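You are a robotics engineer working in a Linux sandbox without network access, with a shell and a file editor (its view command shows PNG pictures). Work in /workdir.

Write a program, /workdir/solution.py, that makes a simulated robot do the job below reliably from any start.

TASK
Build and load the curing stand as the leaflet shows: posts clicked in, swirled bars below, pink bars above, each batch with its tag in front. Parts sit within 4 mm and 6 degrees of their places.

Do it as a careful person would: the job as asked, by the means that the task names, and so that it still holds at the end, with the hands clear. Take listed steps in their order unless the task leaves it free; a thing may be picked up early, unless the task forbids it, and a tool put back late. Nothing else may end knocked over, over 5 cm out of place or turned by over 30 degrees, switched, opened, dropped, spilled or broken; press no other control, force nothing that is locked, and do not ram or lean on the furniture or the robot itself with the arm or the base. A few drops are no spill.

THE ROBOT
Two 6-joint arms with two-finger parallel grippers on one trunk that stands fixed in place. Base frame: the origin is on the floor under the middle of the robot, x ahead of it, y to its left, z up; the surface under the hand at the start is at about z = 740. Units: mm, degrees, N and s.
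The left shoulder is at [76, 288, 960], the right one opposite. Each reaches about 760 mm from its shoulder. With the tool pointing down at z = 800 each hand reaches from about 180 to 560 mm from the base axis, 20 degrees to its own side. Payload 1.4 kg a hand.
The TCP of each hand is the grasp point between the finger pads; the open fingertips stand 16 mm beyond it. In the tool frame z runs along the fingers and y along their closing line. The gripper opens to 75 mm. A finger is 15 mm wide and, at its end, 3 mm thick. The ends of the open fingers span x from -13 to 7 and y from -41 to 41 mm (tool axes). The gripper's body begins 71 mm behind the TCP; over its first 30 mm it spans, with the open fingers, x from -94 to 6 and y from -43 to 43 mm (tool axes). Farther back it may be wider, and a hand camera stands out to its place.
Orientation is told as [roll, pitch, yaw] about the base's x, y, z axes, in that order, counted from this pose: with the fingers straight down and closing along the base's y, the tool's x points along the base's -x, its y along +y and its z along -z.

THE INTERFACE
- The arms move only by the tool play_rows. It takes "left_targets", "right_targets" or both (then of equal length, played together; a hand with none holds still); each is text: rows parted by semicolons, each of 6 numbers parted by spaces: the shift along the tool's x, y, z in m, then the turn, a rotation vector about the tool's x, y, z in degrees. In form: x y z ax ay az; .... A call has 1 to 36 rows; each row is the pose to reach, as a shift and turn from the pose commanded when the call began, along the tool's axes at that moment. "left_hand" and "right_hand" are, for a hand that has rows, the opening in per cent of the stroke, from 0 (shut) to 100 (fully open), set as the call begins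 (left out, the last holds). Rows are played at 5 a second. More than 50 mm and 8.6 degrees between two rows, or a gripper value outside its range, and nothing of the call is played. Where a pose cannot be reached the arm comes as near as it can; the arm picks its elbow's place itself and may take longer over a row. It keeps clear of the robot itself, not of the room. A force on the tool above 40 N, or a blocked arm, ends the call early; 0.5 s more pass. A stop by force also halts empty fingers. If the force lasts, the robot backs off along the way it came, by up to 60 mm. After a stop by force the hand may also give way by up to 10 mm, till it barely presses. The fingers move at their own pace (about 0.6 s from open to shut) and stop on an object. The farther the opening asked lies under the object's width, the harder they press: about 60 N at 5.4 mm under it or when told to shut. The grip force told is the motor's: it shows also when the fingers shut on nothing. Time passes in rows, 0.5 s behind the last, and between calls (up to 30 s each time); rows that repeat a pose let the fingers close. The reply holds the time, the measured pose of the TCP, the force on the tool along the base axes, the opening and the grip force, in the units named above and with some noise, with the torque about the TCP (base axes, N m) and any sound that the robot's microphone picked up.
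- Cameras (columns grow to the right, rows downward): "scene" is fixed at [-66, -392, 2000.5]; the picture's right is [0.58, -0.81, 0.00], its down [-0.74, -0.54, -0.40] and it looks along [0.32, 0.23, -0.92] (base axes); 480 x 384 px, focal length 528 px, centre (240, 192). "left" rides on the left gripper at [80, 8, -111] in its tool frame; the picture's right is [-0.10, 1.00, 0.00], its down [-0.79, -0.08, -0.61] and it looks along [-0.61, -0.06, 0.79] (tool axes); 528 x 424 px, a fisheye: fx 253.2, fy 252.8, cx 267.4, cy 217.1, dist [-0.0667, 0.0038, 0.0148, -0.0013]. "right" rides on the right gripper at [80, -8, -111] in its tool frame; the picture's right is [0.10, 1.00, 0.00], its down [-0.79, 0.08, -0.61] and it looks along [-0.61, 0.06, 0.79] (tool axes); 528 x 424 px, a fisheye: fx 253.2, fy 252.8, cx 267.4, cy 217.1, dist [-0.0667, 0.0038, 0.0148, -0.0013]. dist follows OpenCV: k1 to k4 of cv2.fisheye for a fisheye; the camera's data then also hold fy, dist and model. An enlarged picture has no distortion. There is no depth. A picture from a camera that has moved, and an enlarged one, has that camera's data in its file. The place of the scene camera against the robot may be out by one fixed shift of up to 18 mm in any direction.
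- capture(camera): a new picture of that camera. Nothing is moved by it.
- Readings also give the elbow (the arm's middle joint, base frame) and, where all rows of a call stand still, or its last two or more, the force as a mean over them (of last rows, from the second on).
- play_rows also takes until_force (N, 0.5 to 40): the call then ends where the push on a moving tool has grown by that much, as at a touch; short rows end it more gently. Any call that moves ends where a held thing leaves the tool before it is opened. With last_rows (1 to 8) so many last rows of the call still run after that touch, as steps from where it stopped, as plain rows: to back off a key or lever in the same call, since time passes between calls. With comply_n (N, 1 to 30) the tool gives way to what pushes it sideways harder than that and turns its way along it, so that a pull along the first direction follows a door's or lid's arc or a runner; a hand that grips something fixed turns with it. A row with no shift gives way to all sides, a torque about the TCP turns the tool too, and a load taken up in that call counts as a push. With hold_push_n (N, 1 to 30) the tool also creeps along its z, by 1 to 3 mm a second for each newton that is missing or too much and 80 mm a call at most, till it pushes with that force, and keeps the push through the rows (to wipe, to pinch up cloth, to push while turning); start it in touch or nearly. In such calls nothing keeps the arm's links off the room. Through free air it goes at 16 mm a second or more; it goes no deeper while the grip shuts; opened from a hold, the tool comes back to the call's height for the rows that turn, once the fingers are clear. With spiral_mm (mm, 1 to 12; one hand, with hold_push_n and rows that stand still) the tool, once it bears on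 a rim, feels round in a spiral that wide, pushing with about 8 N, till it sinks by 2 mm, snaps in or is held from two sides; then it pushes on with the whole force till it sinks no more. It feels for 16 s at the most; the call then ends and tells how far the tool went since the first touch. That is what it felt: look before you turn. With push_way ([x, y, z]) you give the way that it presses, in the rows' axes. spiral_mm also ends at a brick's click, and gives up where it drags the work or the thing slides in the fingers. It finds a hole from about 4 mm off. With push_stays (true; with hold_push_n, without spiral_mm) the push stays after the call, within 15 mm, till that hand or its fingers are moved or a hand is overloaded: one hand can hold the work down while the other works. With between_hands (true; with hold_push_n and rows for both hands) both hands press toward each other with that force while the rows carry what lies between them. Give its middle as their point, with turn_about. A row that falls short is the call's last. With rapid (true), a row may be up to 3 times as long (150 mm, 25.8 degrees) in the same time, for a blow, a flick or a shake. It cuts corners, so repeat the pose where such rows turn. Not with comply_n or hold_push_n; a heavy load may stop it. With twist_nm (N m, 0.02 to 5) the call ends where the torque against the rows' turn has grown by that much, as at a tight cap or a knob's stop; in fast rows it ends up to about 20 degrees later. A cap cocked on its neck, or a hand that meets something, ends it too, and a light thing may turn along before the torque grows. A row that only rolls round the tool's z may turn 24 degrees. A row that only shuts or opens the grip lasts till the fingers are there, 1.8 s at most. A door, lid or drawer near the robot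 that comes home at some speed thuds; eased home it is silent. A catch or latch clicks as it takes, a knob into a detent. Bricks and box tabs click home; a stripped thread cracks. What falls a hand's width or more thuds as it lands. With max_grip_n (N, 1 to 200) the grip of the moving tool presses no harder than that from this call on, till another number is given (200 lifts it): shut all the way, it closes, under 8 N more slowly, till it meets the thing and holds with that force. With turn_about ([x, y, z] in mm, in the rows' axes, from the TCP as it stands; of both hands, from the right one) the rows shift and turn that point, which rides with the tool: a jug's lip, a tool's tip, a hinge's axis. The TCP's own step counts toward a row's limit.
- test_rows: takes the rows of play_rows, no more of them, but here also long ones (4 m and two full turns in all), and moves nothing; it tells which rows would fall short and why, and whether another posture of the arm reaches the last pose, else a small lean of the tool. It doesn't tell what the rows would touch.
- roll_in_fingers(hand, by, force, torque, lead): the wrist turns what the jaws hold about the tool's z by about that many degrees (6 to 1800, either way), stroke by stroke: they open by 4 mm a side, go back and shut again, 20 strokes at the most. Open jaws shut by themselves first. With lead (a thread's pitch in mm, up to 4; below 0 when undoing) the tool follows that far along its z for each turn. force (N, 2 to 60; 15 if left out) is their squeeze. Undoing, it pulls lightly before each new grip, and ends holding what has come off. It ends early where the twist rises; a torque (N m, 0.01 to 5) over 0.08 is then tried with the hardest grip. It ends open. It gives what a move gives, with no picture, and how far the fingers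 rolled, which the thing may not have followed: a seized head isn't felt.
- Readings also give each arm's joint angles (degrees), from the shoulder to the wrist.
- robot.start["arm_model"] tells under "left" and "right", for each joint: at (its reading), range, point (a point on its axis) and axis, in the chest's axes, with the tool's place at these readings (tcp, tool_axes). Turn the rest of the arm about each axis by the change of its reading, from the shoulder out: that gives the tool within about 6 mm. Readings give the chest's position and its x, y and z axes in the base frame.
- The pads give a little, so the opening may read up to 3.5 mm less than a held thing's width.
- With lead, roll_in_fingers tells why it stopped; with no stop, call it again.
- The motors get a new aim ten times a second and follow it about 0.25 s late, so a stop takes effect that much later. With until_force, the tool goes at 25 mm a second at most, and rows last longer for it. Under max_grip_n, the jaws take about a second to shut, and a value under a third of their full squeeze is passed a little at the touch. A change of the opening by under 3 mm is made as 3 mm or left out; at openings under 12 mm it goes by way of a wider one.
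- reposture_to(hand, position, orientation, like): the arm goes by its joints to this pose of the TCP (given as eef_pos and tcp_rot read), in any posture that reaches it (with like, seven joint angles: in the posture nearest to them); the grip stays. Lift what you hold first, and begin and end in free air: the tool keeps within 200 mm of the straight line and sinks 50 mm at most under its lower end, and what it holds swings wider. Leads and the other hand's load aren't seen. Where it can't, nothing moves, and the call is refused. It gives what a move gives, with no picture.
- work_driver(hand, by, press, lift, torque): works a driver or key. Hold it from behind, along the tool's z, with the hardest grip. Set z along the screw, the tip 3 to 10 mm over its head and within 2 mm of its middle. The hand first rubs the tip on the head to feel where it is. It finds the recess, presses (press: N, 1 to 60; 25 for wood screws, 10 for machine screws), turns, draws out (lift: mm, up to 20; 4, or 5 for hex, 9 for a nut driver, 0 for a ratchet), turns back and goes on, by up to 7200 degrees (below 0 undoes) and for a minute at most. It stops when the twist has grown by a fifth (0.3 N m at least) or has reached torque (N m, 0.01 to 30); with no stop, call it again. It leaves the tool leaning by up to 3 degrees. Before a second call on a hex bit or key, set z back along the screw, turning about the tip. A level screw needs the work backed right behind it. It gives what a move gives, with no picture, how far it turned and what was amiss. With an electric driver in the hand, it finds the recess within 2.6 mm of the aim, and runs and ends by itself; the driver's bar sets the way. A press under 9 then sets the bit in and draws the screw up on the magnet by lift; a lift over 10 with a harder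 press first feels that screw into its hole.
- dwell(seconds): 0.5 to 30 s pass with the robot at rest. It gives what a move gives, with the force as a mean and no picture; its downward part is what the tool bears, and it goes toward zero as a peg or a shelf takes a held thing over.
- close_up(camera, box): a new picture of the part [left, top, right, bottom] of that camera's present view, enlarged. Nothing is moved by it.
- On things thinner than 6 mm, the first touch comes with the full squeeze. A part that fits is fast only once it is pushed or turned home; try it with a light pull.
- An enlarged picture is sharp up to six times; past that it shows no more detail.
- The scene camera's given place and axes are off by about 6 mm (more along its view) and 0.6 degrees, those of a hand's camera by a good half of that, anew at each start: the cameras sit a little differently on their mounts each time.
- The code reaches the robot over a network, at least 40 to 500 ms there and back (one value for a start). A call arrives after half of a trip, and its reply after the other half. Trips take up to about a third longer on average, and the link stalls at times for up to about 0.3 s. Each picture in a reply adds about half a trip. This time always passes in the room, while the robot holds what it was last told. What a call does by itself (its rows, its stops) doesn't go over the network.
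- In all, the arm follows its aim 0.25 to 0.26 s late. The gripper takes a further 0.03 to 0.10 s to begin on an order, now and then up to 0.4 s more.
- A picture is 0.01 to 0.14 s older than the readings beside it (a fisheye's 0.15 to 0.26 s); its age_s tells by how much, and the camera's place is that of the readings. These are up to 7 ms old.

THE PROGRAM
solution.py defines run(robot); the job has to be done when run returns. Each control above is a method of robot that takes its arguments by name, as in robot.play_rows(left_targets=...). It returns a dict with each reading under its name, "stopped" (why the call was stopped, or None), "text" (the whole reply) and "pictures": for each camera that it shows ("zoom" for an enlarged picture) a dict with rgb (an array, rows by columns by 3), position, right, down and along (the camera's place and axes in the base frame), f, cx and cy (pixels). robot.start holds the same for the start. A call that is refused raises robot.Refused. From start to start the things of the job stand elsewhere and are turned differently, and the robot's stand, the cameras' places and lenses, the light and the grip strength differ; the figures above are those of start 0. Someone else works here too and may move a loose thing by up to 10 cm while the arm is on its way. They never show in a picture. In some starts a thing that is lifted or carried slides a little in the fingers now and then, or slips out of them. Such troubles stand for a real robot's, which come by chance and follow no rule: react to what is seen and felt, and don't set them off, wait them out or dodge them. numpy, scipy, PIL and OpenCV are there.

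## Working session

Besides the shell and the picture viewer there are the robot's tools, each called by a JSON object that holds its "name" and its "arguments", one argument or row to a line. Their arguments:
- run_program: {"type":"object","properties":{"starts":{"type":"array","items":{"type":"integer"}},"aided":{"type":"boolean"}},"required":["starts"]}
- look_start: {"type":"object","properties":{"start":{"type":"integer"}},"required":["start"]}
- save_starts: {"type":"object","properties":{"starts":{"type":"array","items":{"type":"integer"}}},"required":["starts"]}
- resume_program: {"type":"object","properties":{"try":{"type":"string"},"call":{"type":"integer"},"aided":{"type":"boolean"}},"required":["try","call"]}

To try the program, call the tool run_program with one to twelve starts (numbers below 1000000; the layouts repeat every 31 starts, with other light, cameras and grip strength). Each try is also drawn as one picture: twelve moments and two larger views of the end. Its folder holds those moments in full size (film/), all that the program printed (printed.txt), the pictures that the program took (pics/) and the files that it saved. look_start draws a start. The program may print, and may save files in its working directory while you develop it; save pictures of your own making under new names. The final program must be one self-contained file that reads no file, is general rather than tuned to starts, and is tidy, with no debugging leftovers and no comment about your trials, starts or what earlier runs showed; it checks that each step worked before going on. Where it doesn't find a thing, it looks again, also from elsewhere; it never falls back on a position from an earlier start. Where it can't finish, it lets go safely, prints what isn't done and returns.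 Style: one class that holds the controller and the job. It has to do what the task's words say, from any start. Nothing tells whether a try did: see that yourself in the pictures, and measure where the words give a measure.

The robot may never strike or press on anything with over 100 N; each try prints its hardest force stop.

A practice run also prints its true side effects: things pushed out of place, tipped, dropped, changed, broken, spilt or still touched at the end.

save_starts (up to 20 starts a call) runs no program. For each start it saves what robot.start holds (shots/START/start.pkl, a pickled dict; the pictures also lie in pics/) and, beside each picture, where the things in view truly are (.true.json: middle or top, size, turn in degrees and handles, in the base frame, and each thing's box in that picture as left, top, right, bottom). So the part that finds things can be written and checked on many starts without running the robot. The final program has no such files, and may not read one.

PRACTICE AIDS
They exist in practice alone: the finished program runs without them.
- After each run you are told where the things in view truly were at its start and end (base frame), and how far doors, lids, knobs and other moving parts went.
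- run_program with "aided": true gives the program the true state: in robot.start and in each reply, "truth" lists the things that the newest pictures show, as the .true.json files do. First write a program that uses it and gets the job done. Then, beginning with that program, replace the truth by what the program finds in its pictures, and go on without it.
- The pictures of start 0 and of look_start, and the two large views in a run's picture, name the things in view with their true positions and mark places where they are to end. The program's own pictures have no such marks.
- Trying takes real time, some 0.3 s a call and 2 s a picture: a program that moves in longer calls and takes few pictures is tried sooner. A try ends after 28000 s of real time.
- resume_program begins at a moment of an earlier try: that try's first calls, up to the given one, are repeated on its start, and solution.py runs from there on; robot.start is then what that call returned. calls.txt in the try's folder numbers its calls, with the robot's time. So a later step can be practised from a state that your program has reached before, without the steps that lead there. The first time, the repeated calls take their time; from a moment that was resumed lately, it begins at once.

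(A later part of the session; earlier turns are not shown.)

```bash
cd /workdir; cat parts/c_seeing.py
```

```text
# ---------------------------------------------------------------- the controller and the job

# What the filter holds for an arm: joint offsets, their change with reach and height, a shift of the
# shoulder, a turn of the tool, and a rest that holds only near the latest picture.
ARM_SPREAD = np.r_[0.7, [2.0] * 5, [0.3] * 6, 2, 2, 3, [0.3] * 3, [1.3] * 3, [0.3] * 3]
ARM_STATES = len(ARM_SPREAD)
ASTRAY = np.array([7, 7, 5, 0.5, 0.5, 0.5])             # how far a stretched or hindered arm may be off besides
LYING = np.array([1, 1, 0.003, 0.001, 0.001, 0.2])      # relative freedom of a thing on a level support
MAP_STEP = 2.0
STIFFNESS = np.array([80, 80, 80, 12, 12, 12])          # of the joints, in N m per radian
PULSE_GAIN = 0.6        # a pulse moves a joint by this share of what it asks beyond the friction
LOST_AIM = np.diag(np.array([3, 3, 3, 0.7, 0.7, 0.7]) ** 2)     # doubt about the commanded pose at the start or after a stop
REACHES = (22, 5, 4, 3, 2, 2, 2)        # pixels scanned in the rounds of a fit; the first is a rough search

REST = {hand: pose((300, 420 * SIDE[hand], 970), DOWN) for hand in SIDE}
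# How a part is handled:
#   width, weight, foot     its width between the fingers, its weight, how far its underside lies below its origin
#   height, force           where in its frame it is gripped, and how hard
#   clear, depth, room      how far the fingers rise to clear it, how deep it sits, the room wanted round the fingers
#   slack                   the miss allowed over its seat
#   spread, play            how far it may be off when seen anew where it stood, and in the fingers
#   ahead, stride           how far it draws back toward the shoulder as it lands; the steps in which its seat is sought
#   narrow                  whether its seat takes enlarged pictures; in these it may be off by fine, or by one of the mixups
BAR_STYLE = Bag(width=28, weight=1.3, height=13, force=30, clear=42, depth=9, foot=BAR[2], room=4,
                slack=np.array([0.9, 0.7, 2.5, 1.5, 1.2, 0.6]), spread=np.array([2.5, 2.5, 0.75, 0.25, 0.25, 2]),
                play=np.array([2, 0.4, 3, 0.4, 2.5, 0.4]), ahead=1.8, stride=(2.0, 1.2, 1.2), narrow=False)
TAG_STYLE = Bag(width=50, weight=0, height=13, force=15, clear=34, depth=12, foot=TAG[2], room=2.5,
                slack=np.array([0.3, 0.35, 2.5, 1.5, 1.5, 0.5]), spread=np.array([1.5, 1.5, 0.3, 0.3, 2, 1.5]),
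                play=np.array([0.03, 0.4, 3, 1.5, 2.5, 0.4]), ahead=0.5, stride=(0.35, 0.5, 1.0),
                fine=np.array([0.03, 0.3, 0.3, 1.5, 1, 1.5]), mixups=[(0, 0, 2.3), (0, 0, -2.3)], narrow=True)
FACE_STYLE = Bag(**{**vars(TAG_STYLE), 'width': 3, 'force': 10, 'room': 4})      # a tag held by its faces, not by its edges
FLAT_STYLE = Bag(**{**vars(BAR_STYLE), 'width': 60, 'height': 8, 'clear': 45, 'foot': BAR[1]})
TALL_STYLE = Bag(**{**vars(BAR_STYLE), 'height': 24, 'clear': 45, 'foot': BAR[0]})
STYLES = {**{posture + soap: style for soap in SOAPS for posture, style in zip(POSTURES, (BAR_STYLE, FLAT_STYLE, TALL_STYLE))},
          'swirl tag': TAG_STYLE, 'rose tag': TAG_STYLE,
          'post': Bag(width=16, weight=0.15, height=POST_BODY - 18, force=200, clear=60, depth=PEG_DOWN, foot=PEG_DOWN, room=4,
                      slack=np.array([0.6, 0.5, 2.5, 1.5, 1.5, 4]), spread=np.array([1.0, 1.0, 0.2, 0.1, 0.1, 0.01]),
                      play=np.array([0.03, 0.4, 3, 0.3, 0.25, 0.01]), ahead=0, stride=(0.7, 0.9, 0),
                      fine=np.array([0.03, 0.3, 0.3, 0.3, 0.25, 0.01]), mixups=[(0, 0, 0), (5, 0, 0), (-5, 0, 0)], narrow=True),
          'green shelf': Bag(width=16, weight=2.0, height=14, force=200, clear=30, depth=PEG_UP, foot=0, room=1.5,
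                             slack=np.array([0.45, 0.45, 2.5, 0.6, 1.2, 0.2]), spread=None,
                             play=np.array([2, 0.5, 2.5, 1, 2.5, 0.5]), ahead=0, stride=(0.6, 0.8, 0.25), narrow=False)}
# The share of its outline that has to be borne out for a part to count as seen.
PROOF = {'swirled bar': 0.7, 'pink bar': 0.66, 'swirl tag': 0.7, 'rose tag': 0.66, 'post': 0.55, 'green shelf': 0.66}
PARTS = {'swirled bar': 6, 'swirl tag': 1, 'post': 4, 'green shelf': 1, 'pink bar': 6, 'rose tag': 1}
BATCH = dict(zip(SIDE, SOAPS))
# What a plan is asked for, in turn: so much room to spare, with grasps that are so awkward.
DEMANDS = (8, 0), (5, 0), (2.5, 0), (4, 1), (2, 1), (2, 2), (0.5, 0), (0.5, 1), (0.5, 2)
OPENINGS = np.array([8, 10, 13, 16, 20, 24])            # beyond a part's width
GRASP_SLACK = np.array([1.0, 1.0, 2.0, 1.5, 1.5, 1.2])
POST_LEAN, POST_SHORT = 15.0, 0.8       # a post lands leaning ahead by this angle, this far short of the hole's middle
# Where a seat is sought, in strides along x, along y and round z.
SEARCH = np.array([(0, 0, 0), (1, 0, 0), (-1, 0, 0), (0, 0, 1), (0, 0, -1), (2, 0, 0), (-2, 0, 0), (0, 1, 0), (0, -1, 0),
                   (1, -1, 1), (-1, 1, -1), (1, 1, -1), (-1, -1, 1)])
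CAGE = 7.0              # an opening within which a tag is free but cannot topple
HOVER = 4.0             # height over a seat's mouth at which a part is lined up


class Trouble(Exception):
    """A step did not work out; missing is the part, if any, that has to be looked for."""

    def __init__(self, message, missing=None):
        super().__init__(message)
        self.missing = missing


class Job:
    def __init__(self, robot):
        self.robot, self.reply = robot, robot.start
        self.aim = {hand: self.reading(hand) for hand in SIDE}
        self.nominal_mount = {hand: inv(self.reading(hand)) @ self.camera_pose(robot.start['pictures'][hand])
                              for hand in SIDE}
        self.mount = dict(self.nominal_mount)
        self.last_look = dict(self.aim)
        self.aim_doubt = {hand: LOST_AIM for hand in SIDE}
        self.stickiness = {hand: np.array([0.2, 0.05, 0, 0, 0, 0.05]) for hand in SIDE}
        self.parts, self.task = [], Bag(hand='right')
        self.bottom, self.green, self.rack = self.marks = [
            self.new_part(kind) for kind in ('bottom shelf', 'green shelf', 'rack')]
        self.table = Bag(T=None, number=len(self.marks))
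        self.cov = np.diag(np.r_[ARM_SPREAD, ARM_SPREAD, np.zeros(6 * len(self.marks) + 6)] ** 2)
        self.state = np.zeros(len(self.cov))
        self.keep_out = [(np.eye(4), np.array([((0, -2000, 0), (2000, 2000, TABLE - 1))]))]

    def new_part(self, kind, T=None):
        """T is the part's pose, grip its pose in the hand that holds it, seat its pose on the base that carries it.

        Its origin is the base and seat that it was taken from; failed lists the grasps that did not work."""
        self.parts.append(Bag(kind=kind, style=STYLES.get(kind), T=T, hand=None, grip=None, base=None, seat=None,
                              origin=None, stripes=None, failed=[], done=False, number=len(self.parts)))
        return self.parts[-1]

    # ------------------------------------------------------------ where the hands truly are

    def reading(self, hand):
        turn = Rotation.from_euler('xyz', self.reply[hand + '_tcp_rot'], degrees=True).as_matrix()
        return pose(self.reply[hand + '_eef_pos'], turn @ DOWN)

    def angles(self, hand):
        swing, lift, _, elbow, pitch, sway, roll = self.reply[hand + '_joint angles']
        return np.array([-SIDE[hand] * swing, lift, elbow, pitch, SIDE[hand] * (sway - 90), SIDE[hand] * roll])

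    def opening(self, hand):
        return self.reply[hand + '_opening']

    @staticmethod
    def camera_pose(picture):
        u, _, vt = np.linalg.svd(np.c_[picture['right'], picture['down'], picture['along']])
        return pose(picture['position'], u @ vt)

    def arm_states(self, hand):
        return np.arange(ARM_STATES) + ARM_STATES * (hand == 'right')

    def mark_states(self, mark):
        return np.arange(6) + 2 * ARM_STATES + 6 * mark.number

    def error_rows(self, hand, read):
        """The matrix that turns the filter's state into the step from a read pose to the true one."""
        J = chain(hand, joints(hand, read))[1]
        reach = (np.hypot(*(read[:2, 3] - shoulder(hand)[:2])) - 400) / 150
        rows = np.zeros((6, len(self.state)))
        rows[:, self.arm_states(hand)] = np.c_[J, J[:, 1:4] * reach, J[:, 1:4] * (read[2, 3] - 900) / 100,
                                               np.eye(6)[:, :3], np.eye(6)[:, 3:] @ read[:3, :3], np.eye(6)]
        return rows

    def true_pose(self, hand, read=None):
        read = self.reading(hand) if read is None else read
        return nudged(read, self.error_rows(hand, read) @ self.state)

    def read_pose(self, hand, T):
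        """What the arm reads when the tool is truly at T."""
        read = T
        for _ in range(3):
            read = nudged(read, offset(self.true_pose(hand, read), T))
        return read

    def doubt(self, mark, spread, afresh=False):
        """Widens the filter's doubt about a landmark's pose; afresh drops all it knew of it."""
        k = self.mark_states(mark)
        if afresh:
            self.cov[k], self.cov[:, k] = 0, 0
        self.cov[k, k] += np.asarray(spread) ** 2

    def pin_table(self):
        """Gives the table the frame of the bottom shelf as it lies now, so that what is learnt later moves both alike."""
        source = np.arange(len(self.state))
        source[self.mark_states(self.table)] = self.mark_states(self.bottom)
        self.table.T, self.cov = self.bottom.T, self.cov[np.ix_(source, source)]

    # ------------------------------------------------------------ seeing

    def view_from(self, hand, picture):
        gains = white_balance(picture['rgb'])
        return Bag(hand=hand, read=self.reading(hand), tool=self.true_pose(hand), mount=self.mount[hand], gains=gains,
                   opening=self.opening(hand), image=softened(picture['rgb']) * gains, lens=picture)

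    def enlarged(self, view, point):
        """The view's surroundings of a point, three times as large."""
        u, v = (int(n) for n in np.clip(pixels_of(view, point), 88, np.array(view.image.shape[1::-1]) - 88))
        picture = self.robot.close_up(camera=view.hand, box=[u - 88, v - 88, u + 88, v + 88])['pictures']['zoom']
        mount = view.mount @ pose(R=(inv(self.camera_pose(view.lens)) @ self.camera_pose(picture))[:3, :3])
        return Bag(**{**vars(view), 'mount': mount, 'image': softened(picture['rgb']) * view.gains, 'lens': picture})

    def capture(self, hand):
        return self.view_from(hand, self.robot.capture(camera=hand)['pictures'][hand])

    def look(self, hand):
        """A registered view; one that shows nothing as expected is taken again once the arm has had time to settle."""
        view = self.capture(hand)
        self.register(view)
        if max(view.support.values(), default=0) < 0.6:
            self.reply = self.robot.dwell(seconds=1)
            view = self.capture(hand)
            self.register(view)
        return view

    def calibrate(self, views):
        """Finds where a camera sits on its hand from the outline of the fingers."""
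        nominal = mount = self.nominal_mount[views[0].hand]
        prior = np.diag(np.array([3, 2, 4, 0.25, 0.25, 0.25]) ** -2.0)
        for reach in (12, 9, 6, 3, 2, 2):
            bare = [Bag(image=view.image, lens=view.lens, tool=np.eye(4), mount=mount) for view in views]
            steps, J = map(np.concatenate, zip(*(self.scan(b, placed(inv(mount), finger_outline(view.opening)), mount, reach)
                                                 for b, view in zip(bare, views))))
            mount = nudged(mount, improvement(steps, -J, prior, offset(nominal, mount))[0])
        self.mount[views[0].hand] = mount
        for view in views:
            view.mount = mount

    def pose_in(self, view, part):
        if part.hand is None:
            return part.T
        return (view.tool if part.hand == view.hand else self.true_pose(part.hand)) @ part.grip

    def clear_sight(self, view, points, own=None, behind=0.0):
        """Which points show in the view, not hidden by the hand, the trunk or a part other than own."""
        eye = (view.tool @ view.mount)[:3, 3]
        clear = in_picture(view, points)
        between_fingers = own and own.hand and own.style is TAG_STYLE
        covers = [(view.tool, hand_boxes(view.opening), -1.0 if between_fingers else 1.5), (view.tool @ inv(view.read), TRUNK, 0)]
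        covers += [(self.pose_in(view, part), BOXES[part.kind], 1.5) for part in self.parts
                   if part is not own and part.T is not None and own is not False]
        for T, boxes, grow in covers:
            back = inv(T)
            clear[clear] = ~crosses(apply(back, points[clear]), apply(back, eye), boxes, grow, behind)
        return clear

    def showing(self, view, part, T):
        """The samples of a part's outline, in its own frame, that the view shows with the part at T."""
        eye = apply(inv(T), (view.tool @ view.mount)[:3, 3])
        rows = outline(part.kind, eye, view.lens.get('model') != 'fisheye')
        if part.stripes is not None:
            rows = np.r_[rows[np.abs(rows[:, 4]) < 0.5], part.stripes]
        if part.kind != 'post':
            rows = rows[~crosses(rows[:, :3], eye, BOXES[part.kind], -0.5)]
        return rows[self.clear_sight(view, apply(T, rows[:, :3]), part, 3.0)]

    def find_foot(self, view, bar):
        """Corrects the grip of a bar that still stands on the table: its near end begins at the outermost edge."""
        T, (x, _, z) = view.tool @ bar.grip, BAR
        T[2, 3] = TABLE + np.abs(T[2, :3]) @ BAR
        edge = line((-x, -10, -z), (-x, 10, -z), (-1, 0, -1), ANY, 1)
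        steps, J = self.scan(self.enlarged(view, apply(T, (-x, 0, -z))), edge, T, 27)
        peak = peaks(np.median(steps, 0)[None])[0]
        pixels = (np.nonzero(peak >= min(8, peak.max()))[0][-1] - len(peak) // 2) / 2
        shift = pixels / (J[:, :3].mean(0) @ T[:3, 0])
        self.note('foot', T[2, 3] - (view.tool @ bar.grip)[2, 3], shift)
        bar.grip = inv(view.tool) @ T @ pose((shift if abs(shift) < 5 else 0, 0, 0))

    def learn_stripes(self, view, bar):
        """Takes the stripes of a held bar as its outline, in place of the cross edges that they look like."""
        T, (x, _, z), rows = view.tool @ bar.grip, BAR, []
        for y, sense in product((-9, -3, 3, 9), (-1, 1)):
            rows += [line((-x, y, 2 - z), (-x, y, z - 3), (0, 0, sense), BRIGHT, 0.4),
                     line((3 - x, y, z), (x - 3, y, z), (sense, 0, 0), BRIGHT, 0.5)]
        rows = np.vstack(rows)
        rows[:, 3:6] = 0, 1, 0
        steps = self.scan(view, rows, T, 1)[0]
        rows = rows[(steps.argmax(1) == 3) & (steps[:, 3] > 8) & self.clear_sight(view, apply(T, rows[:, :3]), bar)]
        bar.stripes = rows if len(rows) > 20 else None

    @staticmethod
    def scan(view, rows, T, reach):
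        """The colour steps across outline samples placed at T, and their pixels' gradients for a step of T."""
        rows = placed(T, rows)
        steps, gradient = edge_steps(view, rows, reach)
        return steps, lever(rows[:, :3], T[:3, 3], gradient)

    def fit(self, views, part, start, spread, pivot=None):
        """The part's pose by its outline, and the share of that outline which the pictures bear out.

        The spread tells how far it may be from start, along its own axes and turned about its origin or a pivot."""
        root = np.kron(np.eye(2), start[:3, :3]) * spread
        if pivot is not None:
            root[:3, 3:] = np.radians(np.cross(root[3:, 3:].T, start[:3, 3] - pivot)).T
        T, support, cov = start, 0.0, root @ root.T
        for k, reach in enumerate(REACHES):
            if k in (0, 1, 3):
                shown = [(view, rows) for view in views for rows in [self.showing(view, part, T)] if len(rows)]
            if sum(len(rows) for _, rows in shown) < 12:
                return start, 0.0
            steps, J = map(np.concatenate, zip(*(self.scan(view, rows, T, reach) for view, rows in shown)))
            if k == 0:
                T = nudged(T, consensus(steps, J, cov))
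            else:
                T = nudged(T, improvement(steps, J, np.linalg.inv(cov), offset(start, T))[0])
                support = borne_out(steps).mean()
        return T, support

    def top_view(self, view, grid):
        """The view laid onto a grid of points, and where the hand and the picture's rim leave it clear."""
        coarse = grid[::2, ::2]
        clear = self.clear_sight(view, coarse.reshape(-1, 3), False).reshape(coarse.shape[:2]).astype(np.uint8)
        return (cv2.GaussianBlur(sample(view.image, pixels_of(view, grid)), (0, 0), 0.6),
                cv2.erode(clear, None).repeat(2, 0).repeat(2, 1)[:len(grid), :grid.shape[1]])

    def search(self, views, kind, start, span, turns, count=1):
        """The likeliest poses of a level part within span (x, y) of start, by the outline of its top."""
        rows = placed(pose(R=start[:3, :3]), outline(kind, start[2, :3] * 1e5 + 1e-3))
        rows = rows[rows[:, 2] > rows[:, 2].max() - 2]
        wooden = kind in SHELF_OUTLINE or kind == 'rack'
        radius = int(np.linalg.norm(rows[:, :2], axis=1).max() / MAP_STEP) + 5
        xs, ys = (np.arange(-n, n + 1) * MAP_STEP for n in np.array(span) // MAP_STEP + radius)
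        grid = np.stack(np.meshgrid(xs, ys, [rows[:, 2].mean()], indexing='ij'), -1)[:, :, 0] + start[:3, 3]
        edges, seen, tint = 0, 1e-3, np.ones(grid.shape[:2])
        for view in views:
            top, clear = self.top_view(view, grid)
            slope = np.gradient(top, axis=0) + 1j * np.gradient(top, axis=1)
            if wooden:
                step = -slope @ rows[0, 9:12]
            else:
                step = (slope ** 2).mean(2) + 1.5 * (slope[..., 0] - slope[..., 2]) ** 2
                tint = np.minimum(tint, np.where(clear, unlike_table(top), 1))
            weight = clear * unit((view.tool @ view.mount)[:3, 3] - grid)[..., 2] ** 4
            edges, seen = edges + weight * step / (np.abs(step) + (12 if wooden else 30)), seen + weight
        edges, tint = edges / seen, cv2.morphologyEx(tint, cv2.MORPH_CLOSE, np.ones((5, 5)))
        field = cv2.GaussianBlur(np.dstack([edges.real, edges.imag, tint * (seen > 2e-3)]).astype(np.float32), (0, 0), 0.8)
        scores = []
        for turn in turns:
            turned = placed(pose(R=rz(turn)), rows)
            out = unit(turned[:, 6:8])
            way = (out @ [1, 1j]) ** (1 if wooden else 2)
            kernel = np.zeros((2 * radius + 1, 2 * radius + 1, 3), np.float32)
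            filled = np.array([0, 0, 0 if wooden else 1.5])
            for shift, value in ((0, np.c_[way.real, way.imag, 0 * way.real]), (-3, filled), (4, -filled)):
                np.add.at(kernel, tuple(np.round((turned[:, :2] + shift * out).T / MAP_STEP).astype(int) + radius), value)
            scores.append(cv2.matchTemplate(field, kernel, cv2.TM_CCORR))
        best, which, poses = np.max(scores, 0), np.argmax(scores, 0), []
        for _ in range(count):
            i, j = np.unravel_index(best.argmax(), best.shape)
            poses.append(nudged(start, np.r_[xs[i + radius], ys[j + radius], 0, 0, 0, turns[which[i, j]]]))
            best[max(i - 4, 0):i + 5, max(j - 4, 0):j + 5] = -np.inf
        return poses

    def register(self, view, guesses=None):
        """Fits the landmarks in a view and updates the filter with them; says which bore the fit out."""
        hand, near = view.hand, self.arm_states(view.hand)[-6:]
        keep = np.exp(-np.linalg.norm(offset(self.last_look[hand], view.read) * [1, 1, 1, 3, 3, 3]) / 120 - 0.03)
        self.last_look[hand] = view.read
        self.state[near] *= keep
        self.cov[near] *= keep
        self.cov[:, near] *= keep
        self.cov[near, near] += (1 - keep ** 2) * ARM_SPREAD[-6:] ** 2
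        marks = [mark for mark in self.marks if mark.T is not None and mark.hand is None]
        for mark in marks:
            self.doubt(mark, (0.05 if mark is self.rack else 0.15) * LYING)
        match = self.agree(view, marks, guesses or {}, 0.3)
        if max(match.support, default=0) < 0.7 and not guesses:
            self.cov[near, near] += ASTRAY ** 2
            wide = self.agree(view, marks, {}, 0.85)
            if wide.marks:
                match = wide
            else:
                self.cov[near, near] -= ASTRAY ** 2
        if not match.marks:
            bars = [part for part in self.parts if part.base is self.table and part.T is not None and 'bar' in part.kind]
            bars.sort(key=lambda bar: -len(self.showing(view, bar, bar.T)))
            match = self.agree(view, bars[:3], {}, 0.55)
        gain = self.cov @ match.rows.T @ np.linalg.inv(match.before)
        expected = self.true_pose(hand, view.read)
        self.state += gain @ match.step
        self.cov -= gain @ (match.before - match.after) @ gain.T
        for mark in self.marks + [self.table]:
            k = self.mark_states(mark)
            if mark.T is not None:
                mark.T, self.state[k] = nudged(mark.T, self.state[k]), 0
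        self.carry_along()
        view.tool = nudged(view.read, offset(view.read, expected) + match.step[:6])
        view.support = {mark.kind: share for mark, share in zip(match.marks, match.support)}

    def carry_along(self):
        for part in self.parts[len(self.marks):]:
            if part.base is not None and part.T is not None:
                part.T = part.base.T @ part.seat

    def agree(self, view, marks, guesses, least):
        """Aligns the view with those of the parts that it bears out; a part that is no landmark counts as roughly known."""
        while True:
            G, noise = self.error_rows(view.hand, view.read), [0.15, 0.15, 0.15, 0.06, 0.06, 0.06]
            for mark in marks:
                if mark.number < len(self.marks):
                    G, noise = np.r_[G, np.eye(len(self.state))[self.mark_states(mark)]], noise + [0.05] * 3 + [0.02] * 3
                else:
                    rows = riding(mark.T[:3, 3] - self.table.T[:3, 3]) @ np.eye(len(self.state))[self.mark_states(self.table)]
                    G, noise = np.r_[G, rows], noise + [2, 2, 0.2, 0.1, 0.1, 1]
            before = G @ self.cov @ G.T + np.diag(np.square(noise))
            step, after, support = self.align(view, marks, guesses, before)
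            if min(support, default=1) >= least:
                return Bag(marks=marks, support=support, rows=G, step=step, before=before, after=after)
            marks = [mark for mark, share in zip(marks, support) if share >= least]

    def align(self, view, marks, guesses, before):
        """The steps of the tool and the landmarks that best explain a view, their covariance and support."""
        expected, prior = self.error_rows(view.hand, view.read) @ self.state, np.linalg.inv(before)
        step = np.concatenate([np.zeros(6)] + [offset(m.T, guesses.get(m.kind, m.T)) for m in marks])
        for k, reach in enumerate((9, 7, 5) + REACHES[1:] if guesses else REACHES):
            view.tool = nudged(view.read, expected + step[:6])
            poses = [nudged(mark.T, step[6 * i + 6:6 * i + 12]) for i, mark in enumerate(marks)]
            if k in (0, 1, 3):
                shown = [self.showing(view, mark, T) for mark, T in zip(marks, poses)]
            used = [i for i, rows in enumerate(shown) if len(rows) >= 25]
            if not used:
                return 0 * step, before, [0.0] * len(marks)
            scans = [self.scan(view, shown[i], poses[i], reach) for i in used]
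            steps, own = map(np.concatenate, zip(*scans))
            owner = np.repeat(used, [len(shown[i]) for i in used])
            arms = np.array([T[:3, 3] - view.tool[:3, 3] for T in poses])[owner]
            J = np.hstack([-own - np.c_[0 * arms, np.radians(np.cross(arms, own[:, :3]))]]
                          + [own * (owner == i)[:, None] for i in range(len(marks))])
            if reach == REACHES[0]:
                step = step + consensus(steps, J, before)
            else:
                change, after = improvement(steps, J, prior, step)
                step = step + change
        return step, after, [borne_out(steps)[owner == i].mean() if i in used else 0.0 for i in range(len(marks))]

    def colours(self, views, T, points):
        """The colours, from all views that show them, of points given in the frame T."""
        points = apply(T, points)
        return np.concatenate([sample(v.image, pixels_of(v, points)[None])[0][self.clear_sight(v, points, False)]
                               for v in views])

    def find_shelves(self, view):
        """Poses for the shelves that a view shows well, told apart by their end blocks."""
        guesses = {}
        ends = [(x, y, SHELF_TOP) for x in range(-24, 25, 8) for y in (-158, -150, 150, 158)]
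        for T in self.search([view], 'green shelf', pose((380, 0, TABLE)), (220, 260), np.arange(-21, 22, 3), 14):
            T, support = self.fit([view], self.green, T, [4, 4, 5, 2, 2, 1.5])
            dots = self.colours([view], T, ends)
            for kind, fits in (('green shelf', dots[:, 1] > dots[:, 0] + 12), ('bottom shelf', dots[:, 0] > dots[:, 2] + 45)):
                if len(dots) < 7 or support < 0.45 or fits.mean() < 0.75:
                    continue
                score = support * len(self.showing(view, self.green, T)) ** 0.5
                if score > guesses.get(kind, (0, None))[0]:
                    guesses[kind] = score, T
        return {kind: T for kind, (_, T) in guesses.items()}

    def adopt(self, view, guesses):
        """Registers a view from guessed poses; a landmark that is new or far from its place starts afresh."""
        for mark in self.marks:
            if mark.kind in guesses:
                T, G = guesses[mark.kind], self.error_rows(view.hand, view.read)[:3]
                allowed = 8 + 4 * np.sqrt(np.trace(G @ self.cov @ G.T))
                if mark.T is None or np.linalg.norm(offset(mark.T, T)[:2]) > allowed:
                    mark.T = pose((*T[:2, 3], TABLE + (RACK[2] if mark is self.rack else 0)), rz(heading(T)))
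                    self.doubt(mark, 50 * LYING, afresh=True)
        self.register(view, guesses)

    def find_rack(self, view):
        start = pose((*apply(self.bottom.T, (120, 0, 0))[:2], TABLE + RACK[2]))
        trials = self.search([view], 'rack', start, (70, 120), np.arange(-15, 16, 2), 4)
        T, support = max((self.fit([view], self.rack, T, 9 * LYING) for T in trials), key=lambda fit: fit[1])
        return {'rack': T} if support > 0.5 else {}

    def occupied(self, points, but=None):
        """Whether one of the points lies in a known part."""
        return any(inside(points, part.T, BOXES[part.kind]).any() for part in self.parts
                   if part is not but and part.T is not None and part.hand is None)

    def borne_singly(self, views, part, T):
        """The share of a part's outline that the views bear out, where each may be a little off in its own way."""
        shares = [self.fit([view], part, T, (0.7, 0.7, 0.3, 0.1, 0.1, 0.3))[1] for view in views]
        return np.average(shares, weights=[len(self.showing(view, part, T)) + 1e-6 for view in views])

    def candidates(self, views, kind, start, span, spread):
        """(support, kind, pose) of what is shaped like a bar or a tag near start and is no known part, best first."""
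        half, posture, found = BOXES[kind][0, 1], kind[:-len(plain(kind))], []
        core, face = (half - 8).clip(0), (half - (6, 5, 0)).clip(0)
        body, top = lattice(-core, core, 12), lattice(face * [-1, -1, 1], face, 6)

        def looks_like(T):
            """Each view has a vote, since glare may bleach a bar's top in one of them."""
            votes = [soap_kind(self.colours([view], T, top)) for view in views] if 'bar' in kind else [kind]
            return max(filter(None, votes), key=votes.count, default=None)

        for T in self.search(views, kind, start, span, np.arange(-90, 90, 6), 100):
            if not self.occupied(apply(T, body)) and looks_like(T):
                part = Bag(kind=posture + looks_like(T), stripes=None, hand=None)
                T, support = self.fit(views, part, T, spread)
                if support > 0.55 and sunk(kind, T) > 3:
                    T, support = self.fit(views, part, raised(T, sunk(kind, T)), np.multiply(spread, 0.6))
                if support > 0.55 and sunk(kind, T) < 4 and not self.occupied(T[None, :3, 3]) and looks_like(T):
                    found.append((self.borne_singly(views, part, T), posture + looks_like(T), T))
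        return sorted((item for item in found if item[0] > PROOF[plain(item[1])] + 0.05), key=lambda item: -item[0])
```

```bash
cd /workdir; cat parts/d_moving.py parts/e_job.py
```

```text
    # ------------------------------------------------------------ moving

    def note(self, *words):
        pass

    def play(self, hand, aims, opening=None, **options):
        """Commands the tool through the poses, one to a row; False where the robot stopped on the way.

        Poses that would graze the trunk are shifted ahead, the farther the more often the robot has balked at them."""
        skin_points = hand_points(round(max(self.opening(hand), opening or 0)))
        if opening is not None:
            options[hand + '_hand'] = float(np.clip(opening / 0.75, 0, 100))
        aims, berth = list(aims), 1.0
        for _ in range(len(aims) // 12 + 6):
            path = [self.aim[hand]]
            while aims and len(path) <= 36:
                step = offset(path[-1], aims[0])
                share = 1 / (int(max(np.linalg.norm(step[:3]) / 38, np.linalg.norm(step[3:]) / 8.3)) + 1)
                aim = aims.pop(0) if share == 1 else nudged(path[-1], share * step)
                path.append(pose((intrusion(apply(aim, skin_points), berth), 0, 0)) @ aim)
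            rows = [offset(np.eye(4), inv(path[0]) @ aim) * [1e-3, 1e-3, 1e-3, 1, 1, 1] for aim in path[1:]]
            options[hand + '_targets'] = ';'.join(' '.join('%.5f' % v for v in row) for row in rows)
            self.reply = self.robot.play_rows(**options)
            short = re.search(r'out of reach.*?row (\d+)', self.reply['text'])
            way = np.linalg.norm(offset(path[0], path[-1]) * [1, 1, 1, 3, 3, 3])
            self.aim[hand], self.aim_doubt[hand] = path[-1], self.aim_doubt[hand] + LOST_AIM * (0.002 + way / 4000)
            if short or self.reply['stopped']:
                self.aim[hand], self.aim_doubt[hand] = self.reading(hand), 4 * LOST_AIM
            if 'heard' in self.reply['text'] or self.reply['stopped']:  # dev
                self.note('STOP', self.reply['stopped'], [l for l in self.reply['text'].split('\n') if 'heard' in l], self.opening(hand))
            self.check_hold(hand)
            if self.reply['stopped']:
                return False
            if short:
                self.note('SHORT', len(path) - 1, [l[55:] for l in self.reply['text'].split('\n') if 'out of reach' in l])
                self.renew_aim(hand)
                aims, berth = path[int(short[1]) + 2:] + aims, min(berth + 1.5, 4)
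            if not aims:
                break
        return True

    def renew_aim(self, hand):
        """Commands the pose that the arm has, so that the commanded pose is known again after a row has fallen short."""
        with suppress(self.robot.Refused):
            self.robot.reposture_to(hand=hand, position=self.reply[hand + '_eef_pos'],
                                    orientation=self.reply[hand + '_tcp_rot'], like=self.reply[hand + '_joint angles'])
            self.aim_doubt[hand] = LOST_AIM / 4

    def check_hold(self, hand):
        part = self.held(hand)
        if part and (self.opening(hand) < 0.5 * part.style.width or 'left the tool' in (self.reply['stopped'] or '')):
            part.T, part.hand = self.true_pose(hand) @ part.grip, None
            raise Trouble('the %s slipped out' % part.kind, part)

    def posture(self, hand, T, least_bend=0.0):
        return joints(hand, self.read_pose(hand, T), least_bend)

    def aim_for(self, hand, q, lead=0.0, push=(0, 0, 0)):
        """The command, led by some degrees, under which the arm rests at q and pushes so with the foot of its load."""
        part, (T, J), torque = self.held(hand), chain(hand, q), 0
        if part:
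            style = part.style
            arm = T[:3, :3] @ apply(part.grip, (0, 0, -style.foot))
            torque = (np.degrees(J[:3].T) @ np.add(push, (0, 0, style.weight)) + J[3:].T @ np.cross(arm, push)) / 1000
        return chain(hand, q + lead + np.degrees(torque / STIFFNESS))[0]

    def correct_aim(self, hand, lack, scatter):
        """Learns where the commanded pose truly is from the degrees by which joints fell short of their places."""
        H, P = np.linalg.inv(chain(hand, self.angles(hand))[1]), self.aim_doubt[hand]
        gain = P @ H.T @ np.linalg.inv(H @ P @ H.T + np.diag(scatter ** 2))
        change = gain @ lack
        change /= max(np.abs(change / np.sqrt(P.diagonal())).max() / 2.5, 1)
        self.aim[hand], self.aim_doubt[hand] = nudged(self.aim[hand], -change), P - gain @ H @ P

    def glide(self, hand, targets, pace=35.0, opening=None, by_joints=False, push=(0, 0, 0)):
        """Moves the tool through true poses, on straight lines or by its joints, leading each by its friction.

        The joints turn slowly on short ways, which lead close to things, since they do not all lag alike."""
        corners = [self.reading(hand)] + [self.read_pose(hand, T) for T in targets]
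        mark, sense, aims = joints(hand, corners[0]), np.zeros(6), []
        for A, B in zip(corners, corners[1:]):
            step, a, b = offset(A, B), joints(hand, A), joints(hand, B)
            rate = 1.3 if not by_joints else 7 if np.linalg.norm(step[:2]) > 60 else 3.5
            n = int(1.5 * max(np.linalg.norm(step[:3]) / pace, np.linalg.norm(step[3:]) / 6, np.abs(b - a).max() / rate)) + 2
            for u in np.minimum(np.arange(1, n + 2) / n, 1):
                u = u * u * (3 - 2 * u)
                q = a + u * (b - a) if by_joints else joints(hand, nudged(A, step * u))
                moved = np.abs(q - mark) > 0.06
                sense, mark = np.where(moved, np.sign(q - mark), sense), np.where(moved, q, mark)
                aims.append(self.aim_for(hand, q, sense * friction(q), push))
        arrived = self.play(hand, aims, opening)
        self.note('glide', hand, offset(corners[-1], self.reading(hand)), 'q', q, q - self.angles(hand), sense)
        if arrived and by_joints and 'out of reach' not in self.reply['text']:
            self.correct_aim(hand, q - self.angles(hand), np.where(sense, 0.2, 0.8))
        return arrived

    def misses(self, hand, goal, tip, swing):
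        """The miss of a point of the tool from its place in the read pose goal, and the joints' effect on it.

        With swing the sideways miss is taken from the arc that the shoulder alone would describe."""
        now, J = self.reading(hand), chain(hand, self.angles(hand))[1]
        rows = riding(now[:3, :3] @ tip)
        arc = rows[:3] @ J[:, 1]
        rows[:2] -= swing * np.outer(arc[:2] / arc[2], rows[2])
        return rows @ offset(now, goal), rows @ J

    def pulse(self, hand, step):
        """Turns the joints by a small step with a short pulse, after which friction holds them."""
        q = self.angles(hand)
        pulse = np.sign(step) * (friction(q) + self.stickiness[hand]) + step / PULSE_GAIN
        if not self.play(hand, [self.aim_for(hand, q, pulse)] * 2 + [self.aim_for(hand, q + step)]):
            return False
        lack = (q + step - self.angles(hand)) / PULSE_GAIN
        self.pulsed(hand, q, step, pulse)
        self.correct_aim(hand, lack, np.where(step, 0.3 + 0.5 * np.abs(step), 1.5))
        self.stickiness[hand] = np.clip(self.stickiness[hand] + 0.25 * np.clip(lack * np.sign(step), -0.4, 0.4), -0.4, 0.6)
        return True

    def shoulder_turn(self, hand, q, height):
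        """The step of the joints that lifts the tool by the shoulder alone."""
        return np.eye(6)[1] * height / chain(hand, q)[1][2, 1]

    def trim(self, hand, T, slack, tip=PAD, swing=False, pulses=20):
        """Pulses the joints until the tool is at a true pose.

        All joints make the rough steps; the light ones of the wrist make the fine ones."""
        goal = self.read_pose(hand, T)
        trace = []  # dev
        for _ in range(pulses):
            miss, J = self.misses(hand, goal, tip, swing)
            share = np.abs(miss) / slack
            trace.append('%.1f%s' % (share.max(), 'xyzrpw'[share.argmax()]))  # dev
            if share.max() < 1:
                break
            if share[2:5].max() > 1 or np.abs(miss[:2]).max() > 2.2:
                J = J / [[1.5], [1.5], [2], [0.5], [0.5], [0.5]]
                step = np.linalg.solve(J.T @ J + 0.3 * np.eye(6), J.T @ (miss / [1.5, 1.5, 2, 0.5, 0.5, 0.5]))
                step[np.abs(step) < 0.15] = 0
                trace[-1] += '*'  # dev
            else:
                step = np.r_[0, 0, 0, np.linalg.solve(J[[0, 1, 5], 3:], (miss * (share > 0.6))[[0, 1, 5]])]
                step[np.abs(step) < 0.3 * np.abs(step).max()] = 0
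            if not self.pulse(hand, step / max(np.abs(step).max() / 1.5, 1)):
                break
        self.note('trim', hand, ' '.join(trace), offset(goal, self.reading(hand)), 'st', self.stickiness[hand])

    def pulsed(self, *a):
        pass

    def swung(self, hand, T, height):
        """The true pose that lies so much higher than T by a turn of the shoulder alone."""
        q = self.posture(hand, T)
        return self.true_pose(hand, chain(hand, q + self.shoulder_turn(hand, q, height))[0])

    def swing(self, hand, height):
        """Raises or lowers the tool by the shoulder alone: friction holds the other joints, so the way is exact."""
        q = self.angles(hand)
        turn = self.shoulder_turn(hand, q, height)
        lead = np.sign(turn) * friction(q)
        return self.play(hand, [self.aim_for(hand, q, lead + u * turn) for u in (0.3, 0.55, 0.75, 0.9, 1, 1)])

    def press(self, hand, q, forces):
        """Pushes straight down from the posture q with one force after the other."""
        return self.play(hand, [self.aim_for(hand, q, push=(0, 0, -force)) for force in forces])

    def set_fingers(self, hand, opening, force=None):
        options = {} if force is None else {'max_grip_n': force}
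        self.play(hand, [self.aim[hand]] * (2 if opening else 6), opening, **options)

    # ------------------------------------------------------------ finding a way

    def reaches(self, hand, T, margin=6.0):
        return joint_margin(self.posture(hand, T)) >= margin

    def obstacles(self, but=None):
        return solids([(part.T, HULLS[part.kind]) for part in self.parts
                       if part.T is not None and part.hand is None and part is not but] + self.keep_out)

    def neighbours(self, part):
        """All obstacles to a part but the table, which comes last."""
        return tuple(values[:-1] for values in self.obstacles(part))

    def clearance(self, hand, T, carried, obstacles, berth=0.0):
        """How far points carried by the tool at T stay from the obstacles, and from a berth round the robot."""
        points = apply(T, carried)
        room = gap(points, obstacles)
        return min(room, gap(apply(self.read_pose(hand, T), carried), ROBOT) - berth) if points[:, 0].min() < 210 else room

    def route(self, hand, start, goal, carried, obstacles):
        """The corners of a clear and low way by the joints from start to goal; None if there is none.

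        It passes higher than a bar stands and keeps 14 mm from everything, except near its ends."""
        ends = [(T[:3, 3], min(self.clearance(hand, T, carried, obstacles) - 2.5, 1.5)) for T in (start, goal)]

        def tool_at(q):
            return self.true_pose(hand, chain(hand, q)[0])

        def passable(a, b):
            step = offset(tool_at(a), tool_at(b))
            n = int(max(np.linalg.norm(step[:3]) / 10, np.linalg.norm(step[3:]) / 4)) + 1
            for k in sorted(range(1, n + 1), key=lambda k: k % 4):
                T = tool_at(a + (b - a) * k / n)
                needed = min(14, *(least + 0.2 * np.linalg.norm(T[:2, 3] - p[:2]) for p, least in ends))
                if self.clearance(hand, T, carried, obstacles) < needed:
                    return False
            return True

        def lifts(T, height):
            """Postures over T at a height: straight up, or leaning or drawn aside, as far as the arm reaches.

            The shoulder had best turn plainly one way on the descent, or its friction is not foreseen."""
            outward, low = unit((T[:3, 3] - shoulder(hand)) * [1, 1, 0]), self.posture(hand, T)
            ahead, lean = np.eye(6)[0], np.r_[0, 0, 0, np.cross(outward, [0, 0, 1])]
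            for step in (0 * lean, 15 * lean, 30 * ahead, -30 * ahead, 30 * lean, 15 * lean - 40 * ahead, 70 * ahead):
                q = self.posture(hand, nudged(raised(T, max(height - T[2, 3], 0)), step), 24).clip(JOINT_LOW, JOINT_HIGH)
                plain = np.r_[q[0], low[1] - 4, q[2:]]
                if height > T[2, 3] + 20 and abs(low[1] - q[1]) < 4 and passable(low, plain):
                    yield plain
                if passable(low, q):
                    yield q

        heights = [start[2, 3], goal[2, 3]]
        if np.linalg.norm(offset(start, goal)[:2]) > 40:
            heights += [TABLE + 2 * BAR[2] + 10 - (carried @ T[2, :3]).min() for T in (start, goal)]
        for height in np.arange(min(max(heights), 1000), 1030, 20):
            ups = list(islice(lifts(start, height), 3))
            for down in islice(lifts(goal, height), 3 if ups else 0):
                for up in ups:
                    if passable(up, down):
                        corners = [start, tool_at(up), tool_at(down), goal]
                        return [B for A, B in zip(corners, corners[1:]) if np.abs(offset(A, B)).max() > 1] or [goal]
        return None

    def held(self, hand):
        return next((part for part in self.parts if part.hand == hand), None)

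    @staticmethod
    def loaded_hand(part, grip):
        """Points on the skin of the hand and of the part that it holds."""
        return np.vstack([hand_points(part.style.width)] + [apply(grip, skin(low, high, 14)) for low, high in BOXES[part.kind]])

    def travel(self, hand, goal, opening=None):
        """Takes the tool, with what it holds, round everything to a true pose."""
        other = 'left' if hand == 'right' else 'right'
        if np.linalg.norm(self.true_pose(other)[:3, 3] - REST[other][:3, 3]) > 40 and goal is not REST[hand]:
            self.travel(other, REST[other])
        if opening and opening < self.opening(hand) - 3:
            self.set_fingers(hand, opening)
        part = self.held(hand)
        carried = self.loaded_hand(part, part.grip) if part else hand_points(opening or round(self.opening(hand)))
        corners = self.route(hand, self.true_pose(hand), goal, carried, self.obstacles())
        if corners is None:
            raise Trouble('the %s hand finds no clear way' % hand)
        if not self.glide(hand, corners, 30 if part else 40, opening, by_joints=True):
            raise Trouble('the %s hand was stopped: %s' % (hand, self.reply['stopped']))
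    # ------------------------------------------------------------ finding the parts

    def look_from(self, hand, place, yaw=0.0, tilt=0.0, opening=None):
        """A view from a place, or from the nearest one toward the resting place that the arm reaches."""
        T = pose(place, tool_turn(yaw, tilt))
        for _ in range(40):
            if self.reaches(hand, T, 8):
                break
            T = nudged(T, np.r_[8 * unit((REST[hand][:3, 3] - T[:3, 3]) * [1, 1, 0]), 0, 0, 0])
        self.travel(hand, T, opening)
        return self.capture(hand)

    def survey_shelves(self, hand):
        first = self.view_from(hand, self.robot.start['pictures'][hand])
        first.opening = self.robot.start[hand + '_opening']
        middle = 0.0 if self.bottom.T is None else self.bottom.T[1, 3]
        for x, y in ((340, 50), (320, -70), (320, 160), (400, 50), (270, 50)):
            view = self.look_from(hand, (x, middle + y * SIDE[hand], 985), opening=75)
            self.calibrate([first, view])
            self.adopt(view, self.find_shelves(view))
            if view.support.get('bottom shelf', 0) > 0.7 and self.green.T is not None:
                return
        raise Trouble('the shelves were not found')

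    def survey_rack(self, hand):
        for x, y in ((45, 70), (20, 0), (60, 130)):
            view = self.look_from(hand, (*apply(self.bottom.T, (x, y * SIDE[hand], 0))[:2], 915), tilt=22)
            self.register(view)
            if self.rack.T is None and (guess := self.find_rack(view)):
                self.adopt(view, guess)
            if self.rack.T is not None:
                return view
        raise Trouble('the rack was not found')

    def survey_bars(self, kind, hand):
        """Looks along the table on the hand's side, and further afield while bars are missing."""
        bars, views = [part for part in self.parts if plain(part.kind) == kind and not part.done], []
        for bar in bars:
            bar.T = bar.stripes = None
        for y, xs in ((215, (70, -60, -180)), (310, (-150, -30, 70)), (120, (100, -30, -160))):
            for x in xs:
                place = self.bottom.T[:2, 3] + (x, y * SIDE[hand])
                views.append(self.look_from(hand, (*place, 915 if y > 200 else 960), -80 * SIDE[hand], opening=75))
                self.register(views[-1])
            for wanted in [kind] + ['flat ' + kind] * (len(views) > 3):
                start = pose((410, self.bottom.T[1, 3] + (y + 35) * SIDE[hand], TABLE + STYLES[wanted].foot))
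                core, spread = BOXES[wanted][0, 1] - 3, 2.5 * LYING * [1, 1, 1, 1, 1, 5]
                for support, seen, T in self.candidates(views, wanted, start, (270, 150), spread) if bars else ():
                    if bars and seen == wanted and not self.occupied(apply(T, lattice(-core, core, 12))):
                        self.note('bar', wanted, support, T[:2, 3], heading(T))
                        self.rename(bars[-1], wanted)
                        self.set_at(bars.pop(), self.table, T)
            if not bars:
                return
        raise Trouble('a %s was not found' % kind, bars[0])

    def views_round(self, hand, place, distance):
        """Views toward a place and round it, from farther off or leaning where there is no room or reach above it."""
        bearing = np.degrees(np.arctan2(*(place - shoulder(hand))[1::-1]))
        for x, y, turn in ((0, 0, 0), (0, 70, -45), (0, -70, 45), (70, 0, 0), (-70, 0, 0)):
            tools = (pose(place + (x, y, 0), tool_turn(bearing + turn, tilt)) @ pose((0, 0, -distance - more))
                     for more, tilt in product((0, 40, 80), (0, -10, 10, -20, 20, 30, 40, 50)))
            tool = next((T for T in tools if self.reaches(hand, T)
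                         and self.clearance(hand, T, hand_points(75), self.obstacles()) > 18), None)
            if tool is not None:
                self.travel(hand, tool, None if self.held(hand) else 75)
                yield self.look(hand)

    def refind_mark(self, mark, hand):
        """Looks for a shelf or the rack that has been moved or has fallen."""
        others = [other.T[:3, 3] for other in self.marks if other is not mark]
        levels = [TABLE + (RACK[2] if mark is self.rack else 0)]
        if mark is self.green and mark.T[2, 3] > TABLE + POST_BODY:
            levels.append(TABLE + SHELF_TOP + POST_BODY)
        for view in self.views_round(hand, mark.T[:3, 3], 235):
            if view.support.get(mark.kind, 0) < 0.75:
                starts = [pose((*mark.T[:2, 3], z), rz(heading(mark.T))) for z in levels]
                trials = [T for start in starts
                          for T in self.search([view], mark.kind, start, (200, 140), np.arange(-45, 46, 3), 14)]
                fits = [(*self.fit([view], mark, T, [4, 4, 3, 1.5, 1.5, 1.5]), T[2, 3]) for T in trials
                        if np.linalg.norm(others - T[:3, 3], axis=1).min() > 70]
                T, support, z = max(fits, key=lambda fit: fit[1] * len(self.showing(view, mark, fit[0])) ** 0.5,
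                                    default=(None, 0, 0))
                self.note('refind', mark.kind, support, None if T is None else offset(mark.T, T))
                if support > 0.5:
                    mark.T = pose((*T[:2, 3], z), rz(heading(T)))
                    self.doubt(mark, 50 * LYING, afresh=True)
                    self.carry_along()
                    self.register(view, {mark.kind: T})
            if view.support.get(mark.kind, 0) >= 0.75:
                return
        raise Trouble('the %s was not found again' % mark.kind)

    def refind_part(self, part, hand):
        """Looks for a part that has been moved or has fallen: where it was, on the table, on the shelves and propped up."""
        if part.base is self.rack and len(part.failed) < 2:
            return self.refind_mark(self.rack, hand)
        last, views, name, loose = part.T, [], plain(part.kind), (2.5, 2.5, 4, 6, 4, 2.5)
        home, seat = (part.base, part.seat) if part.base else part.origin
        part.T = part.stripes = None
        kinds = [posture + name for posture in POSTURES] if name in SOAPS else [name] * (name != 'post')
        grounds = [(kind, self.table, TABLE, (2.5, 2.5, 0.01, 0.01, 1, 2.5)) for kind in kinds]
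        if name in SOAPS:
            grounds += [(kind, shelf, shelf.T[2, 3] + z, loose)
                        for shelf in (self.bottom, self.green) for kind, z in zip(kinds, (12, SHELF_TOP))]
            grounds += [(kind, self.table, TABLE + 9, (4, 4, 5, 10, 10, 4)) for kind in kinds]
        for view in self.views_round(hand, np.r_[last[:2, 3], TABLE + part.style.foot], 160):
            views.append(view)
            if len(views) < 3:
                continue
            fits = [self.fit(views, part, raised(home.T @ seat, z), loose) for z in (0, 6)]
            found = [(support * (name == 'post' or sunk(part.kind, T) < 4), part.kind, home, T) for T, support in fits]
            for wanted, base, z, spread in grounds:
                if max(item[0] for item in found) < 0.9:
                    start = pose((*last[:2, 3], z + STYLES[wanted].foot), rz(heading(last)))
                    found += [(support - 0.06 * (z > TABLE), kind, base, T)
                              for support, kind, T in self.candidates(views, wanted, start, (150, 150), spread)
                              if kind == wanted and (base is self.table or over_shelf(base.T, T))]
            support, kind, base, T = max(found, key=lambda item: item[0])
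            self.note('refound', kind, support, T[:3, 3], heading(T), [(f[1], round(float(f[0]), 2)) for f in found])
            if support > PROOF[name] + 0.05:
                self.rename(part, kind)
                return self.set_at(part, base, T)
        if name not in SOAPS:
            raise Trouble('the %s was not found again' % name)
        self.survey_bars(name, 'left' if name == BATCH['left'] else 'right')

    @staticmethod
    def rename(part, kind):
        if kind != part.kind:
            part.kind, part.style, part.failed = kind, STYLES[kind], []

    def of_kind(self, kind):
        return [part for part in self.parts if part.kind == kind and part.T is not None]

    @staticmethod
    def set_in(part, base, seat):
        part.T, part.base, part.seat = base.T @ seat, base, seat

    def set_at(self, part, base, T):
        self.set_in(part, base, inv(base.T) @ T)

    def survey(self):
        rack_views = []
        self.rest()
        for hand in ('left', 'right'):
            self.survey_shelves(hand)
            rack_views.append(self.survey_rack(hand))
            if hand == 'left':
                self.pin_table()
                for y in RACK_POSTS:
                    self.set_in(self.new_part('post'), self.rack, pose((0, y, RACK[2] - 2)))
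            for _ in POCKETS:
                self.new_part(BATCH[hand])
            self.survey_bars(BATCH[hand], hand)
        seats = [pose((0, y, 15)) for y in RACK_TAGS]
        face = lattice((-1.5, -20, 0), (-1.5, 20, 16), 4)
        seats.sort(key=lambda seat: np.median(self.colours(rack_views, self.rack.T @ seat, face) @ PINK[:3]))
        for kind, seat in zip(('swirl tag', 'rose tag'), seats):
            self.set_in(self.new_part(kind), self.rack, seat)
        self.fence()

    def fence(self):
        """Keeps the hands off the leaflet, which leans back behind all the parts, and off the next workplace."""
        foot = max(self.rack.T[0, 3] + 50, *(part.T[0, 3] + 15 for part in self.parts))
        leaflet = pose((foot, self.bottom.T[1, 3], TABLE), ry(30)), np.array([((0, -300, 40), (60, 300, 330))], float)
        next_door = pose(self.bottom.T[:3, 3]), np.array([((-260, -700, 0), (200, -415, 70))], float)
        self.keep_out[:0] = [leaflet, next_door]
```

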